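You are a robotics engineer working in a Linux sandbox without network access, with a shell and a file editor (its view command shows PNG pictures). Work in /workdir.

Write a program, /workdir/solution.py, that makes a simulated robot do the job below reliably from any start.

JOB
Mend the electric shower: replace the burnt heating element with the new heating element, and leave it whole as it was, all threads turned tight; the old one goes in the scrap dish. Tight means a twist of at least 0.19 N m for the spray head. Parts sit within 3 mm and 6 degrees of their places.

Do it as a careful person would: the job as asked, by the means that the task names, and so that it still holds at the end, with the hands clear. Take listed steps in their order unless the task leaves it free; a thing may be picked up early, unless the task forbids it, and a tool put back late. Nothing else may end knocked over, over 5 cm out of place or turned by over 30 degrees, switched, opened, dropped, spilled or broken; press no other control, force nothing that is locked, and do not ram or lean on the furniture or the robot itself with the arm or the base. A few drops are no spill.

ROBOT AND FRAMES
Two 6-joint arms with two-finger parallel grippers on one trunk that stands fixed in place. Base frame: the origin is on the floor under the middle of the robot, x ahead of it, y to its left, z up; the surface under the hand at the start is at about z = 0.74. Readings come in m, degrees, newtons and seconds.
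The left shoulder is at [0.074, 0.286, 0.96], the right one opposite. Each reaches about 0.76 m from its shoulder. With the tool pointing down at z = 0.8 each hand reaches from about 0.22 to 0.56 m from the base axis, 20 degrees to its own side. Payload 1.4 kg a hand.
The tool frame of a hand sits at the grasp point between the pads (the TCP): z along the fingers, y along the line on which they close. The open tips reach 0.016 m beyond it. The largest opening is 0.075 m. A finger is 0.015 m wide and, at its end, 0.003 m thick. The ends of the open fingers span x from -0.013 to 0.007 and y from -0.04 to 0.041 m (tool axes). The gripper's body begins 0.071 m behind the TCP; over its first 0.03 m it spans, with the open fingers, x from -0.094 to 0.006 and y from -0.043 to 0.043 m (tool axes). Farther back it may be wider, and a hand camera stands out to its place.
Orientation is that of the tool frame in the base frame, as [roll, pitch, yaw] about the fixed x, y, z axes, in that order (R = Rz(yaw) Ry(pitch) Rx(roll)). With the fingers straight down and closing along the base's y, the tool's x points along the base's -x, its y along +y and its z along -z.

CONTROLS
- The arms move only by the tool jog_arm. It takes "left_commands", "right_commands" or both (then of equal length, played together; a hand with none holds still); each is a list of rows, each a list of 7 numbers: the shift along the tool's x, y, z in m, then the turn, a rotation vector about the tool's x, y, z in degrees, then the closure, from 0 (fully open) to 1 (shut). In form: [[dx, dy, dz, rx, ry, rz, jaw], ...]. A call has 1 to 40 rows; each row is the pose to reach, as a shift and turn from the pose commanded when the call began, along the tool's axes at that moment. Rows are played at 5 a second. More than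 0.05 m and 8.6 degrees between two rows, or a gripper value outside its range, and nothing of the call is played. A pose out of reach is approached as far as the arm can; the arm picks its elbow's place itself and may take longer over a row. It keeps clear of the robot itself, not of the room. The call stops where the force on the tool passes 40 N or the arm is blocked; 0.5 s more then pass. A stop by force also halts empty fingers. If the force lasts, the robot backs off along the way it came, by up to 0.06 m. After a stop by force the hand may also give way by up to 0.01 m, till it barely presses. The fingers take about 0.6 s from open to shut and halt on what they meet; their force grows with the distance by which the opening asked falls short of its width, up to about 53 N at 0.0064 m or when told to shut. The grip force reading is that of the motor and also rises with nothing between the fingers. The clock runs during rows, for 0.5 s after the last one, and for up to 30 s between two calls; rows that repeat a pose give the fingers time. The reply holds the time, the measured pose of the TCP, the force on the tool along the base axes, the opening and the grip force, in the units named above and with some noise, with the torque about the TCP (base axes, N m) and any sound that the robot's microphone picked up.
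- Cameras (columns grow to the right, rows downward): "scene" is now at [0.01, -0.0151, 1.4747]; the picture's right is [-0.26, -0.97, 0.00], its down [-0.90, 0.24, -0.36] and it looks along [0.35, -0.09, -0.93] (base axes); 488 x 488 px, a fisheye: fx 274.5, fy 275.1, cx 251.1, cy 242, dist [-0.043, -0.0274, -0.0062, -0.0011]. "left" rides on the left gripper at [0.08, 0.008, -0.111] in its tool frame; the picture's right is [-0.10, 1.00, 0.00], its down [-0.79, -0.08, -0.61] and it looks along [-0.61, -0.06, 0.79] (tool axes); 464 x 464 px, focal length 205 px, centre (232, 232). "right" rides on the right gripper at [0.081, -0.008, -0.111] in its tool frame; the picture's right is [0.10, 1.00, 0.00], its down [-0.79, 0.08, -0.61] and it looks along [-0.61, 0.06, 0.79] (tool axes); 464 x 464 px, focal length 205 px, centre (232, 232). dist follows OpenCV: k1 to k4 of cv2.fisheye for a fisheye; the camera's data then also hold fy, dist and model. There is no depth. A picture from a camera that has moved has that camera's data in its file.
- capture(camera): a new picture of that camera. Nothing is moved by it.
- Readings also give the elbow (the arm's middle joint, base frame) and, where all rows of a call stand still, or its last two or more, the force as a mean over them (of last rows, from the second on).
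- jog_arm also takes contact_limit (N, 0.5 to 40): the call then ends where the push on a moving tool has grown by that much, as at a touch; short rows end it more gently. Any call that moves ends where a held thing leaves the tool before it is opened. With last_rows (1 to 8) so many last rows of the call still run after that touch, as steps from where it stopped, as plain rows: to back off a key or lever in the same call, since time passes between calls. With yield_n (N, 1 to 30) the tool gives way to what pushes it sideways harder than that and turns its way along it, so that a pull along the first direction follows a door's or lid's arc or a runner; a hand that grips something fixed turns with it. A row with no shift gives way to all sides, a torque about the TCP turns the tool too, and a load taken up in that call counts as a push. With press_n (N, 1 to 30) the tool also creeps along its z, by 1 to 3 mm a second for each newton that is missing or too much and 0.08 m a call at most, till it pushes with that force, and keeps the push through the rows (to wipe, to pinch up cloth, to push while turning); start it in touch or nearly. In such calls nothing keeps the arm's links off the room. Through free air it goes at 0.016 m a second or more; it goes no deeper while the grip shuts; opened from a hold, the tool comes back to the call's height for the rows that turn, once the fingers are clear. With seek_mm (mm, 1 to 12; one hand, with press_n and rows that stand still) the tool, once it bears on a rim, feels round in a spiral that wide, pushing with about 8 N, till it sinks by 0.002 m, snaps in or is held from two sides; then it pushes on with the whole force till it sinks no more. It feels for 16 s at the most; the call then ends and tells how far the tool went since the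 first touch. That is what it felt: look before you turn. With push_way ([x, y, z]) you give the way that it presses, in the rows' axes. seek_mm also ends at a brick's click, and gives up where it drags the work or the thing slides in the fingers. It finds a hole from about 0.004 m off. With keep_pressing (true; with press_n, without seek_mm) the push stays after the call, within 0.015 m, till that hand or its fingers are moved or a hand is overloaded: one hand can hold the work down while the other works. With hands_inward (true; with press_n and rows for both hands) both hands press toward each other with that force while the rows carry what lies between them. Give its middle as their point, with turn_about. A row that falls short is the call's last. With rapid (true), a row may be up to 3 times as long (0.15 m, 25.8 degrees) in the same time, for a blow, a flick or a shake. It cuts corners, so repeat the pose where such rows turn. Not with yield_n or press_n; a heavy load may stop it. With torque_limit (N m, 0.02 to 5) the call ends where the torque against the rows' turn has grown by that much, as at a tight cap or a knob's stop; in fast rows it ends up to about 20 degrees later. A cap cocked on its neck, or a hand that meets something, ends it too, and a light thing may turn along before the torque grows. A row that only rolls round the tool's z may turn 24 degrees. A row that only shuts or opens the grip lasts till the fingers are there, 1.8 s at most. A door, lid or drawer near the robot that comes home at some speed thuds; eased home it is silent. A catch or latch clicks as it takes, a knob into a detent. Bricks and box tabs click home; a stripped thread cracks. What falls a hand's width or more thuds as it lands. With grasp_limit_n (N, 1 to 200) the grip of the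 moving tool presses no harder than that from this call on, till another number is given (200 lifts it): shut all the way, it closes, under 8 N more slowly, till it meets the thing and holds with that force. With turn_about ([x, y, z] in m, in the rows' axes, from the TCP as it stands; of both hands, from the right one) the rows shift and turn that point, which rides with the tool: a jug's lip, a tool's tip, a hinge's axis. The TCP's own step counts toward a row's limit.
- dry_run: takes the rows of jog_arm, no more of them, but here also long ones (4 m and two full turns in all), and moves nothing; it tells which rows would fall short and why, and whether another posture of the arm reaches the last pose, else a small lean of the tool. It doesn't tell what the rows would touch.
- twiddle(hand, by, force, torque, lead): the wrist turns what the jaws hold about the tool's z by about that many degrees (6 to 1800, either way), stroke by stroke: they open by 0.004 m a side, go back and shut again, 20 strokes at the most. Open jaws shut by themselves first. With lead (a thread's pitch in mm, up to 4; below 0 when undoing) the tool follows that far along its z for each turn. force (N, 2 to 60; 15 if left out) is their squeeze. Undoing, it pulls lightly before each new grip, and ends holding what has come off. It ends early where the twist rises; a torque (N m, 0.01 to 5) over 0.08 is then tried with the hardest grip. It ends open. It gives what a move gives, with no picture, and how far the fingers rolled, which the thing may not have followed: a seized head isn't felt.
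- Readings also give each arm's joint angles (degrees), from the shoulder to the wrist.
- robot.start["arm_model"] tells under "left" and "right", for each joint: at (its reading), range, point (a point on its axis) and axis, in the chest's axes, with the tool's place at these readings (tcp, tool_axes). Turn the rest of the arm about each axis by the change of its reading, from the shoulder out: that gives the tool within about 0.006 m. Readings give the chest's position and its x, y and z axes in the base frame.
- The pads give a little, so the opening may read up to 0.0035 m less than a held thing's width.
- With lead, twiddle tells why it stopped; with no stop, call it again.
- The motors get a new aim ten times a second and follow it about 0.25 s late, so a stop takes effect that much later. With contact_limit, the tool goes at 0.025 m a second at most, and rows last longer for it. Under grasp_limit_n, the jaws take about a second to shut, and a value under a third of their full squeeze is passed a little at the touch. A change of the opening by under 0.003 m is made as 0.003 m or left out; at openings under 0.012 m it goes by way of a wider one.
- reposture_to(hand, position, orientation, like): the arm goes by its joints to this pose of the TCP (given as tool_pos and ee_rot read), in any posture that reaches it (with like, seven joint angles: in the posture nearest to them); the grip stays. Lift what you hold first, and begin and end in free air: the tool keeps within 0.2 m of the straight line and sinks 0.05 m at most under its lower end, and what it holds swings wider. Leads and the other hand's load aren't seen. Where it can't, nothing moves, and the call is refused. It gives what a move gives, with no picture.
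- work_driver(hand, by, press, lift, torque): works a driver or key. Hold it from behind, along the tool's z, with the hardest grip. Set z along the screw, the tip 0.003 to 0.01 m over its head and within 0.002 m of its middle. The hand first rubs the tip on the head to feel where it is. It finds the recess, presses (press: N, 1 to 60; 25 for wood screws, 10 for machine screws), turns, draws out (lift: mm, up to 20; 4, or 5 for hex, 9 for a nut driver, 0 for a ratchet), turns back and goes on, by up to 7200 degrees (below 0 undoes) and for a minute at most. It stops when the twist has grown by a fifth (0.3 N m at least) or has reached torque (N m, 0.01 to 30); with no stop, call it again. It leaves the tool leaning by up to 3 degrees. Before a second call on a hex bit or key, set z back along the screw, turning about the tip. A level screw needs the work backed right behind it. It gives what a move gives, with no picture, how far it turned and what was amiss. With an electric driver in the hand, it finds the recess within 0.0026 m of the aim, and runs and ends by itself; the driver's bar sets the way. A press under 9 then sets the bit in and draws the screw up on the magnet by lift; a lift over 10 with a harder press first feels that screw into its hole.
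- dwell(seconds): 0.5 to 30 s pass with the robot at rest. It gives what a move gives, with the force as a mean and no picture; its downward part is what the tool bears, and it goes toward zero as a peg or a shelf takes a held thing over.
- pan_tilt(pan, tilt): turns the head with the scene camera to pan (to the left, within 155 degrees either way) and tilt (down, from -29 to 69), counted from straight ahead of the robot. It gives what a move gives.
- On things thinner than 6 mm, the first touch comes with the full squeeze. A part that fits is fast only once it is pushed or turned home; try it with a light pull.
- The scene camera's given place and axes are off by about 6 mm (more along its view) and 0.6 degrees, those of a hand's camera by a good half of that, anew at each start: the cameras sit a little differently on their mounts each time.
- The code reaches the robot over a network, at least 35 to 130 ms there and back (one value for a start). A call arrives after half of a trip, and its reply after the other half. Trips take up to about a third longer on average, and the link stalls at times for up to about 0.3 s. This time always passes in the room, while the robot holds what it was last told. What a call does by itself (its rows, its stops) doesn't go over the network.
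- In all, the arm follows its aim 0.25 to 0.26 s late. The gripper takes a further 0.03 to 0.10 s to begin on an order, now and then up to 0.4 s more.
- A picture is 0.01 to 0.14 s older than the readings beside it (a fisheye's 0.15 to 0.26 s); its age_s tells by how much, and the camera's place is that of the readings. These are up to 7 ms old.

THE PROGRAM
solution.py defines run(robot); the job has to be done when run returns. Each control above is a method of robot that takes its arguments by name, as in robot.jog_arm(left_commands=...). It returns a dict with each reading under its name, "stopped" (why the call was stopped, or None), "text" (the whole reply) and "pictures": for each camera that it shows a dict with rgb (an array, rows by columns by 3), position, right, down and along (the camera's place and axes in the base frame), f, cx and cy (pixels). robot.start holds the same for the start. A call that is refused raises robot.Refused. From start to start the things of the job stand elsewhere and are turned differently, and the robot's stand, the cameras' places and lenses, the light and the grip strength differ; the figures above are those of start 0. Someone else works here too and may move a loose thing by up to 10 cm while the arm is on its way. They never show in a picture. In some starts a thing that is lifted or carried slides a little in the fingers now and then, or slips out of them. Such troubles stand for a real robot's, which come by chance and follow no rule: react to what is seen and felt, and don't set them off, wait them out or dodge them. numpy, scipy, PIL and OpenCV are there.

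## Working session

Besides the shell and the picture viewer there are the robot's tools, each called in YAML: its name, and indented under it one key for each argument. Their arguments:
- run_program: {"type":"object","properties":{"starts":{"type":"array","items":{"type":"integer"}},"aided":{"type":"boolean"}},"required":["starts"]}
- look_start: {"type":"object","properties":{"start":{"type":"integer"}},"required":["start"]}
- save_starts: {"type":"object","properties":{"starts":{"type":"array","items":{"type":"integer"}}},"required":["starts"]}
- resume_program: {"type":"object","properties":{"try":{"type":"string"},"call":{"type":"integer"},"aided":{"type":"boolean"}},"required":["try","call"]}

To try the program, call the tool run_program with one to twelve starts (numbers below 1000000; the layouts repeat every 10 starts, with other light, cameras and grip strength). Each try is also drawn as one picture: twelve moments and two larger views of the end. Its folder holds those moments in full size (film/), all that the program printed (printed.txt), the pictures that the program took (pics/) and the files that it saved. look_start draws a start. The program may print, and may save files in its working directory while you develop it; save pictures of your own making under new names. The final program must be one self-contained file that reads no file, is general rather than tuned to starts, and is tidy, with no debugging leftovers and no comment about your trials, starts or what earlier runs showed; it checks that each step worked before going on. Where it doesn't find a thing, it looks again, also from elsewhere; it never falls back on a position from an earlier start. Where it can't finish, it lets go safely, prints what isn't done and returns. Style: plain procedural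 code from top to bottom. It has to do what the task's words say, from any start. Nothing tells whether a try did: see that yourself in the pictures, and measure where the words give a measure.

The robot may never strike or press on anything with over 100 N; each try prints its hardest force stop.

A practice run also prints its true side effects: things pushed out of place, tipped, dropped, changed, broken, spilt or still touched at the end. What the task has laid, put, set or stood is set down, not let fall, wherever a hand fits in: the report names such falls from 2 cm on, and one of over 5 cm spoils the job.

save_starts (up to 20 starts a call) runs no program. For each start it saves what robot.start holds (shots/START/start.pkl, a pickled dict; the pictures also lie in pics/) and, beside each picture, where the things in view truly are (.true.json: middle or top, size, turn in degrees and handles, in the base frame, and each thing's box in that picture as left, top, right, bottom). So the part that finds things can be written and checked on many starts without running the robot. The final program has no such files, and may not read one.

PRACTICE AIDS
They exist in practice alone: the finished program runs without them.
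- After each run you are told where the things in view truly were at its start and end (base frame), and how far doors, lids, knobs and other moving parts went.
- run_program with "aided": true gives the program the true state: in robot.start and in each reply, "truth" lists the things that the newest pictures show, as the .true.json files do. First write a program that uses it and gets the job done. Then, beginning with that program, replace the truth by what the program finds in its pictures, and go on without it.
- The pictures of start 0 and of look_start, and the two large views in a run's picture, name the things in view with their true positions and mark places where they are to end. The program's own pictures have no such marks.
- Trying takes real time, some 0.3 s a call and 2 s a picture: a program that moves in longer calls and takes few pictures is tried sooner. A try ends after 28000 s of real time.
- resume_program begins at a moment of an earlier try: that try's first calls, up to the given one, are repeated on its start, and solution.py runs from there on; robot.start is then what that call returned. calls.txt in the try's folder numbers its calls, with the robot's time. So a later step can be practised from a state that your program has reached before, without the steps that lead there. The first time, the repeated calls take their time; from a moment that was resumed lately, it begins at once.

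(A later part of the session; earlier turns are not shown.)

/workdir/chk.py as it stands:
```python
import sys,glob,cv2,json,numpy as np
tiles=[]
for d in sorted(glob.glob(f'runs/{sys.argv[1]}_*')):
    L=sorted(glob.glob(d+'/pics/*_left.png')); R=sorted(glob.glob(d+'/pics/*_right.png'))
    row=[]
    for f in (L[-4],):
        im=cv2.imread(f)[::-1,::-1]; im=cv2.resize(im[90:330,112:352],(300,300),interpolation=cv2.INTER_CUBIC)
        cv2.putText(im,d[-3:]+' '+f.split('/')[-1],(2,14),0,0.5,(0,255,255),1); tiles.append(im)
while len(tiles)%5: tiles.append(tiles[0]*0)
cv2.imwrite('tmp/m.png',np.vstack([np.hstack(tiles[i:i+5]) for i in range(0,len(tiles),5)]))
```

run_program:
  starts: [120,121,122,123,124,125,126,127,128,129]

```text
start 120: the program ran to its end; ended at 563 s after 394 calls; force stops 0; side effects: none; picture: runs/095_start120/film.png
truly, at the start (base frame, m): electric shower middle [0.537, -0.132, 0.77], turned -80.0 degrees; new heating element middle [0.512, -0.335, 0.771], turned -67.0 degrees; spray head middle [0.54, -0.15, 0.822], turned -80.0 degrees; scrap dish top [0.483, 0.173, 0.744], turned -76.0 degrees; card holder middle [0.512, -0.335, 0.747], turned -67.0 degrees; scrap dish middle [0.483, 0.173, 0.752], turned -76.0 degrees
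truly, at the end (base frame, m): electric shower middle [0.529, -0.134, 0.77], turned -80.0 degrees; spray head middle [0.532, -0.152, 0.822], turned -4.0 degrees; burnt heating element middle [0.483, 0.18, 0.757], turned -72.0 degrees; scrap dish top [0.483, 0.173, 0.744], turned -76.0 degrees; card holder middle [0.51, -0.334, 0.747], turned -67.0 degrees; scrap dish middle [0.483, 0.173, 0.752], turned -76.0 degrees
truly, parts that move: kitchen light switch slides from 0 (shut) to 4 (open) mm: -0 at the start, -0 to -0 on the way, -0 at the end
The shower is mended.

start 121: the program ran to its end; ended at 587 s after 424 calls; force stops 0; side effects: none; picture: runs/095_start121/film.png
truly, at the start (base frame, m): electric shower middle [0.499, -0.131, 0.77], turned -97.0 degrees; new heating element middle [0.526, -0.285, 0.752], turned -91.0 degrees; spray head middle [0.497, -0.148, 0.822], turned -97.0 degrees; scrap dish top [0.508, 0.172, 0.744], turned -88.0 degrees; card holder middle [0.457, -0.311, 0.747], turned -88.0 degrees; scrap dish middle [0.508, 0.172, 0.752], turned -88.0 degrees
truly, at the end (base frame, m): electric shower middle [0.494, -0.131, 0.77], turned -96.0 degrees; spray head middle [0.492, -0.149, 0.822], turned -23.0 degrees; burnt heating element middle [0.504, 0.188, 0.757], turned -80.0 degrees; scrap dish top [0.508, 0.172, 0.744], turned -88.0 degrees; card holder middle [0.457, -0.311, 0.747], turned -88.0 degrees; scrap dish middle [0.508, 0.172, 0.752], turned -88.0 degrees
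Trouble in the step "bring the shower closer": a move was stopped: stopped in row 5 (right hand): the held thing left the tool; the commanded pose is now the measured one
The shower is mended.

start 122: the program ran to its end; ended at 571 s after 392 calls; force stops 0; side effects: none; picture: runs/095_start122/film.png
truly, at the start (base frame, m): electric shower middle [0.514, -0.123, 0.77], turned -72.0 degrees; new heating element middle [0.494, -0.371, 0.771], turned -103.0 degrees; spray head middle [0.52, -0.14, 0.822], turned -72.0 degrees; scrap dish top [0.525, 0.112, 0.744], turned -111.0 degrees; card holder middle [0.494, -0.371, 0.747], turned -103.0 degrees; scrap dish middle [0.525, 0.112, 0.752], turned -111.0 degrees
truly, at the end (base frame, m): electric shower middle [0.508, -0.126, 0.77], turned -72.0 degrees; spray head middle [0.513, -0.143, 0.822], turned 4.0 degrees; burnt heating element middle [0.522, 0.102, 0.757], turned -19.0 degrees; scrap dish top [0.525, 0.112, 0.744], turned -111.0 degrees; card holder middle [0.492, -0.371, 0.747], turned -103.0 degrees; scrap dish middle [0.525, 0.112, 0.752], turned -111.0 degrees
truly, parts that move: kitchen light switch slides from 0 (shut) to 4 (open) mm: -0 at the start, -0 to -0 on the way, -0 at the end
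The shower is mended.

start 123: the program ran to its end; ended at 572 s after 407 calls; force stops 0; side effects: none; picture: runs/095_start123/film.png
truly, at the start (base frame, m): electric shower middle [0.504, -0.083, 0.77], turned -94.0 degrees; new heating element middle [0.464, -0.263, 0.771], turned -89.0 degrees; spray head middle [0.503, -0.101, 0.822], turned -94.0 degrees; scrap dish top [0.486, 0.239, 0.744], turned -64.0 degrees; card holder middle [0.464, -0.263, 0.747], turned -89.0 degrees; scrap dish middle [0.486, 0.239, 0.752], turned -64.0 degrees
truly, at the end (base frame, m): electric shower middle [0.497, -0.084, 0.77], turned -94.0 degrees; spray head middle [0.496, -0.102, 0.822], turned -19.0 degrees; burnt heating element middle [0.478, 0.238, 0.757], turned -42.0 degrees; scrap dish top [0.486, 0.239, 0.744], turned -64.0 degrees; card holder middle [0.461, -0.264, 0.747], turned -89.0 degrees; scrap dish middle [0.486, 0.239, 0.752], turned -64.0 degrees
truly, parts that move: kitchen light switch slides from 0 (shut) to 4 (open) mm: -0 at the start, -0 to -0 on the way, -0 at the end
Trouble in the step "put on the spray head": the spray head is not where it was
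The shower is mended.

start 124: the program ran to its end; ended at 628 s after 431 calls; force stops 0; side effects: none; picture: runs/095_start124/film.png
truly, at the start (base frame, m): electric shower middle [0.518, -0.066, 0.77], turned -108.0 degrees; new heating element middle [0.417, -0.336, 0.752], turned 77.0 degrees; spray head middle [0.513, -0.083, 0.822], turned -108.0 degrees; scrap dish top [0.476, 0.182, 0.744], turned -101.0 degrees; scrap dish middle [0.476, 0.182, 0.752], turned -101.0 degrees; card holder middle [0.51, -0.271, 0.747], turned -104.0 degrees
truly, at the end (base frame, m): electric shower middle [0.509, -0.067, 0.77], turned -108.0 degrees; spray head middle [0.504, -0.084, 0.822], turned -33.0 degrees; burnt heating element middle [0.466, 0.181, 0.757], turned -71.0 degrees; scrap dish top [0.475, 0.182, 0.744], turned -101.0 degrees; scrap dish middle [0.475, 0.182, 0.752], turned -101.0 degrees; card holder middle [0.51, -0.271, 0.747], turned -104.0 degrees
The shower is mended.

start 125: the program ran to its end; ended at 590 s after 399 calls; force stops 0; side effects: none; picture: runs/095_start125/film.png
truly, at the start (base frame, m): electric shower middle [0.493, -0.101, 0.77], turned -110.0 degrees; new heating element middle [0.497, -0.357, 0.771], turned -100.0 degrees; spray head middle [0.487, -0.117, 0.822], turned -110.0 degrees; scrap dish top [0.505, 0.119, 0.744], turned -93.0 degrees; scrap dish middle [0.505, 0.119, 0.752], turned -93.0 degrees; card holder middle [0.497, -0.357, 0.747], turned -100.0 degrees
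truly, at the end (base frame, m): electric shower middle [0.491, -0.102, 0.77], turned -110.0 degrees; spray head middle [0.484, -0.119, 0.822], turned -34.0 degrees; burnt heating element middle [0.509, 0.127, 0.757], turned -91.0 degrees; scrap dish top [0.505, 0.119, 0.744], turned -93.0 degrees; card holder middle [0.493, -0.357, 0.747], turned -100.0 degrees; scrap dish middle [0.505, 0.119, 0.752], turned -93.0 degrees
truly, parts that move: kitchen light switch slides from 0 (shut) to 4 (open) mm: -0 at the start, -0 to -0 on the way, -0 at the end
The shower is mended.

start 126: the program ran to its end; ended at 642 s after 458 calls; force stops 0; side effects: none; picture: runs/095_start126/film.png
truly, at the start (base frame, m): electric shower middle [0.502, 0.048, 0.77], turned -88.0 degrees; new heating element middle [0.549, -0.174, 0.752], turned 57.0 degrees; spray head middle [0.502, 0.031, 0.822], turned -88.0 degrees; scrap dish top [0.475, 0.285, 0.744], turned -84.0 degrees; card holder middle [0.443, -0.194, 0.747], turned -93.0 degrees; scrap dish middle [0.475, 0.285, 0.752], turned -84.0 degrees
truly, at the end (base frame, m): electric shower middle [0.494, 0.049, 0.77], turned -89.0 degrees; spray head middle [0.494, 0.032, 0.822], turned -13.0 degrees; burnt heating element middle [0.468, 0.289, 0.757], turned 89.0 degrees; scrap dish top [0.475, 0.285, 0.744], turned -84.0 degrees; scrap dish middle [0.475, 0.285, 0.752], turned -84.0 degrees; card holder middle [0.443, -0.194, 0.747], turned -93.0 degrees
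truly, parts that move: kitchen light switch slides from 0 (shut) to 4 (open) mm: -0 at the start, -0 to -0 on the way, -0 at the end
The shower is mended.

start 127: the program ran to its end; ended at 589 s after 423 calls; force stops 0; side effects: none; picture: runs/095_start127/film.png
truly, at the start (base frame, m): electric shower middle [0.508, -0.085, 0.77], turned -103.0 degrees; new heating element middle [0.488, -0.265, 0.771], turned -115.0 degrees; spray head middle [0.505, -0.102, 0.822], turned -103.0 degrees; scrap dish top [0.482, 0.206, 0.744], turned -78.0 degrees; card holder middle [0.488, -0.265, 0.747], turned -115.0 degrees; scrap dish middle [0.482, 0.206, 0.752], turned -78.0 degrees
truly, at the end (base frame, m): electric shower middle [0.501, -0.084, 0.77], turned -103.0 degrees; spray head middle [0.497, -0.101, 0.822], turned -7.0 degrees; burnt heating element middle [0.482, 0.23, 0.757], turned -61.0 degrees; scrap dish top [0.482, 0.206, 0.744], turned -78.0 degrees; card holder middle [0.485, -0.264, 0.747], turned -117.0 degrees; scrap dish middle [0.482, 0.206, 0.752], turned -78.0 degrees
truly, parts that move: kitchen light switch slides from 0 (shut) to 4 (open) mm: -0 at the start, -0 to -0 on the way, -0 at the end
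Trouble in the step "put on the spray head": a move was stopped: stopped in row 3 (right hand): the held thing left the tool; the commanded pose is now the measured one
The shower is mended.

start 128: the program ran to its end; ended at 617 s after 426 calls; force stops 0; side effects: none; picture: runs/095_start128/film.png
truly, at the start (base frame, m): electric shower middle [0.503, -0.029, 0.77], turned -105.0 degrees; new heating element middle [0.361, -0.157, 0.752], turned -30.0 degrees; spray head middle [0.498, -0.047, 0.822], turned -105.0 degrees; scrap dish top [0.479, 0.195, 0.744], turned -90.0 degrees; card holder middle [0.501, -0.256, 0.747], turned -87.0 degrees; scrap dish middle [0.479, 0.195, 0.752], turned -90.0 degrees
truly, at the end (base frame, m): electric shower middle [0.495, -0.029, 0.77], turned -105.0 degrees; spray head middle [0.49, -0.046, 0.822], turned -32.0 degrees; burnt heating element middle [0.473, 0.194, 0.757], turned -54.0 degrees; scrap dish top [0.479, 0.195, 0.744], turned -90.0 degrees; card holder middle [0.501, -0.256, 0.747], turned -87.0 degrees; scrap dish middle [0.479, 0.195, 0.752], turned -90.0 degrees
truly, parts that move: kitchen light switch slides from 0 (shut) to 4 (open) mm: -0 at the start, -0 to -0 on the way, -0 at the end
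The shower is mended.

start 129: the program ran to its end; ended at 588 s after 399 calls; force stops 0; side effects: none; picture: runs/095_start129/film.png
truly, at the start (base frame, m): electric shower middle [0.513, -0.078, 0.77], turned -102.0 degrees; new heating element middle [0.473, -0.317, 0.771], turned -67.0 degrees; spray head middle [0.509, -0.095, 0.822], turned -102.0 degrees; scrap dish top [0.505, 0.179, 0.744], turned -69.0 degrees; card holder middle [0.473, -0.317, 0.747], turned -67.0 degrees; scrap dish middle [0.505, 0.179, 0.752], turned -69.0 degrees
truly, at the end (base frame, m): electric shower middle [0.512, -0.08, 0.77], turned -100.0 degrees; spray head middle [0.509, -0.097, 0.822], turned -27.0 degrees; burnt heating element middle [0.503, 0.194, 0.757], turned -71.0 degrees; scrap dish top [0.505, 0.179, 0.744], turned -68.0 degrees; card holder middle [0.472, -0.317, 0.747], turned -67.0 degrees; scrap dish middle [0.505, 0.179, 0.752], turned -68.0 degrees
truly, parts that move: kitchen light switch slides from 0 (shut) to 4 (open) mm: -0 at the start, -0 to -0 on the way, -0 at the end
The shower is mended.
```

```bash
cd /workdir && python3 chk.py 095 && python3 - <<'E'
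import glob,cv2,numpy as np
tiles=[]
for d in sorted(glob.glob('runs/091_*')+glob.glob('runs/095_*')):
    f=sorted(glob.glob(d+'/film/11_*.png'))[-1]
    im=cv2.imread(f); h,w=im.shape[:2]
    im=cv2.resize(im[int(.36*h):int(.66*h),int(.24*w):int(.76*w)],(364,210),interpolation=cv2.INTER_CUBIC)
    cv2.putText(im,d[-3:],(2,14),0,0.5,(0,255,255),1); tiles.append(im)
cv2.imwrite('tmp/ends.png',np.vstack([np.hstack(tiles[i:i+4]) for i in range(0,20,4)]))
E
md5sum solution.py runs/095_start120/solution.py
```

```text
b22131d6a6917fe89e6c82e8acde41d7  solution.py
b22131d6a6917fe89e6c82e8acde41d7  runs/095_start120/solution.py
```

View /workdir/tmp/m.png

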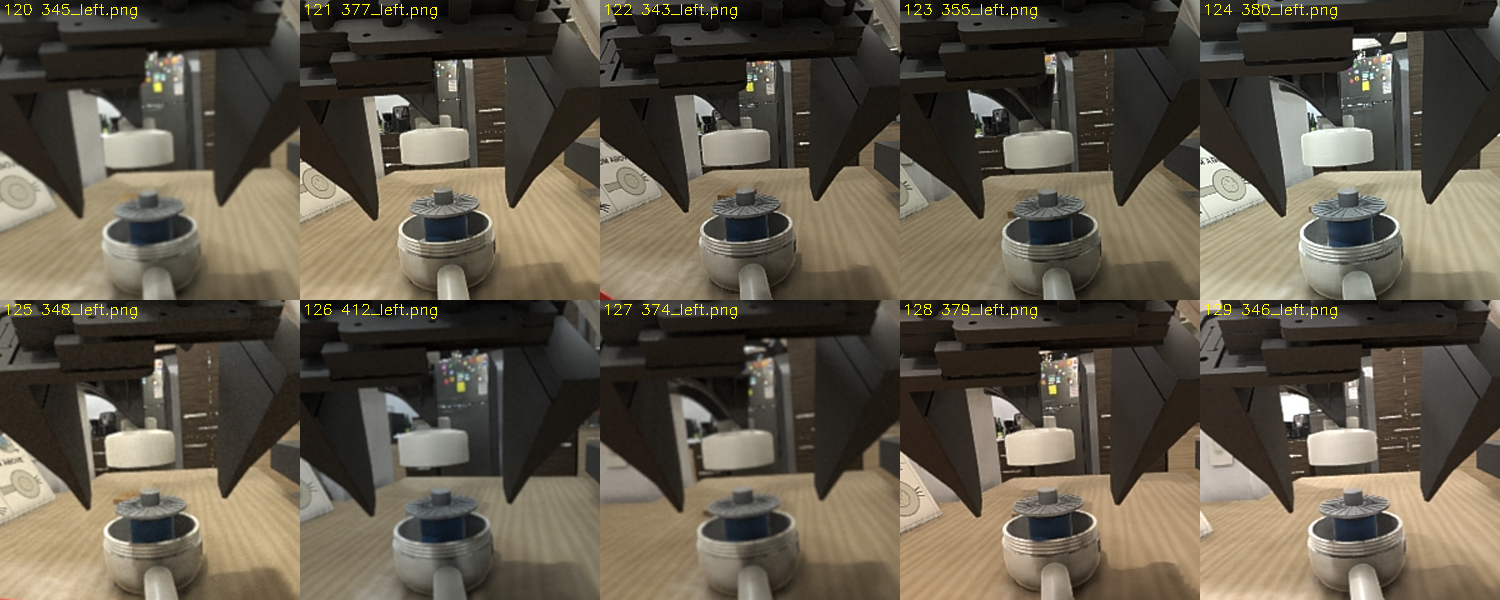

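View /workdir/tmp/ends.png

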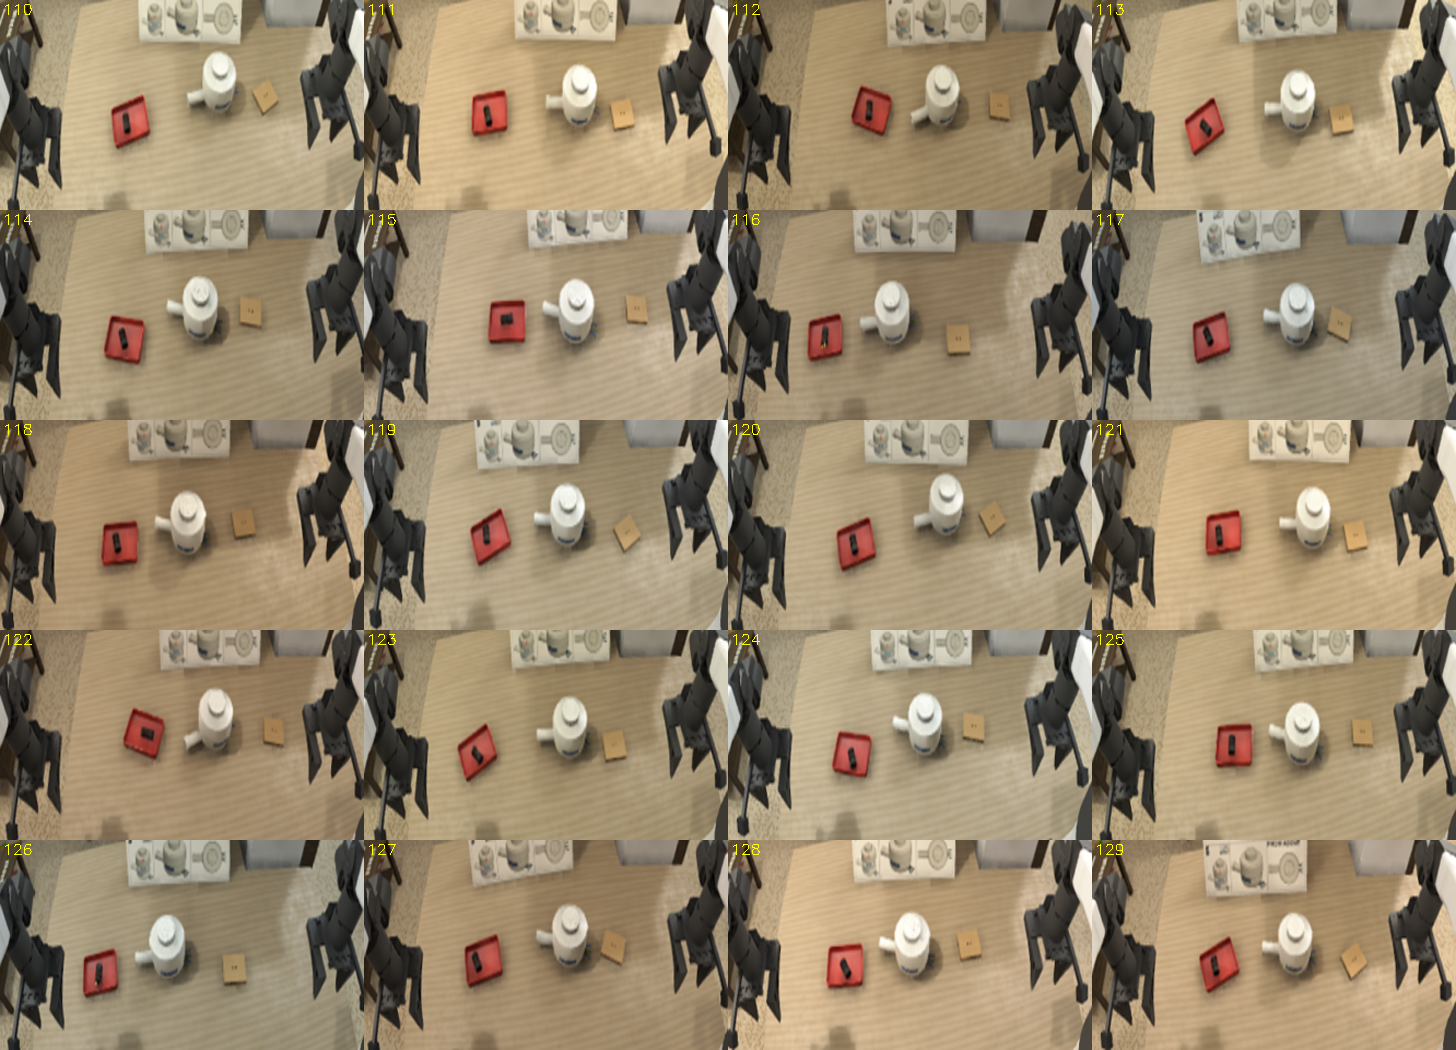

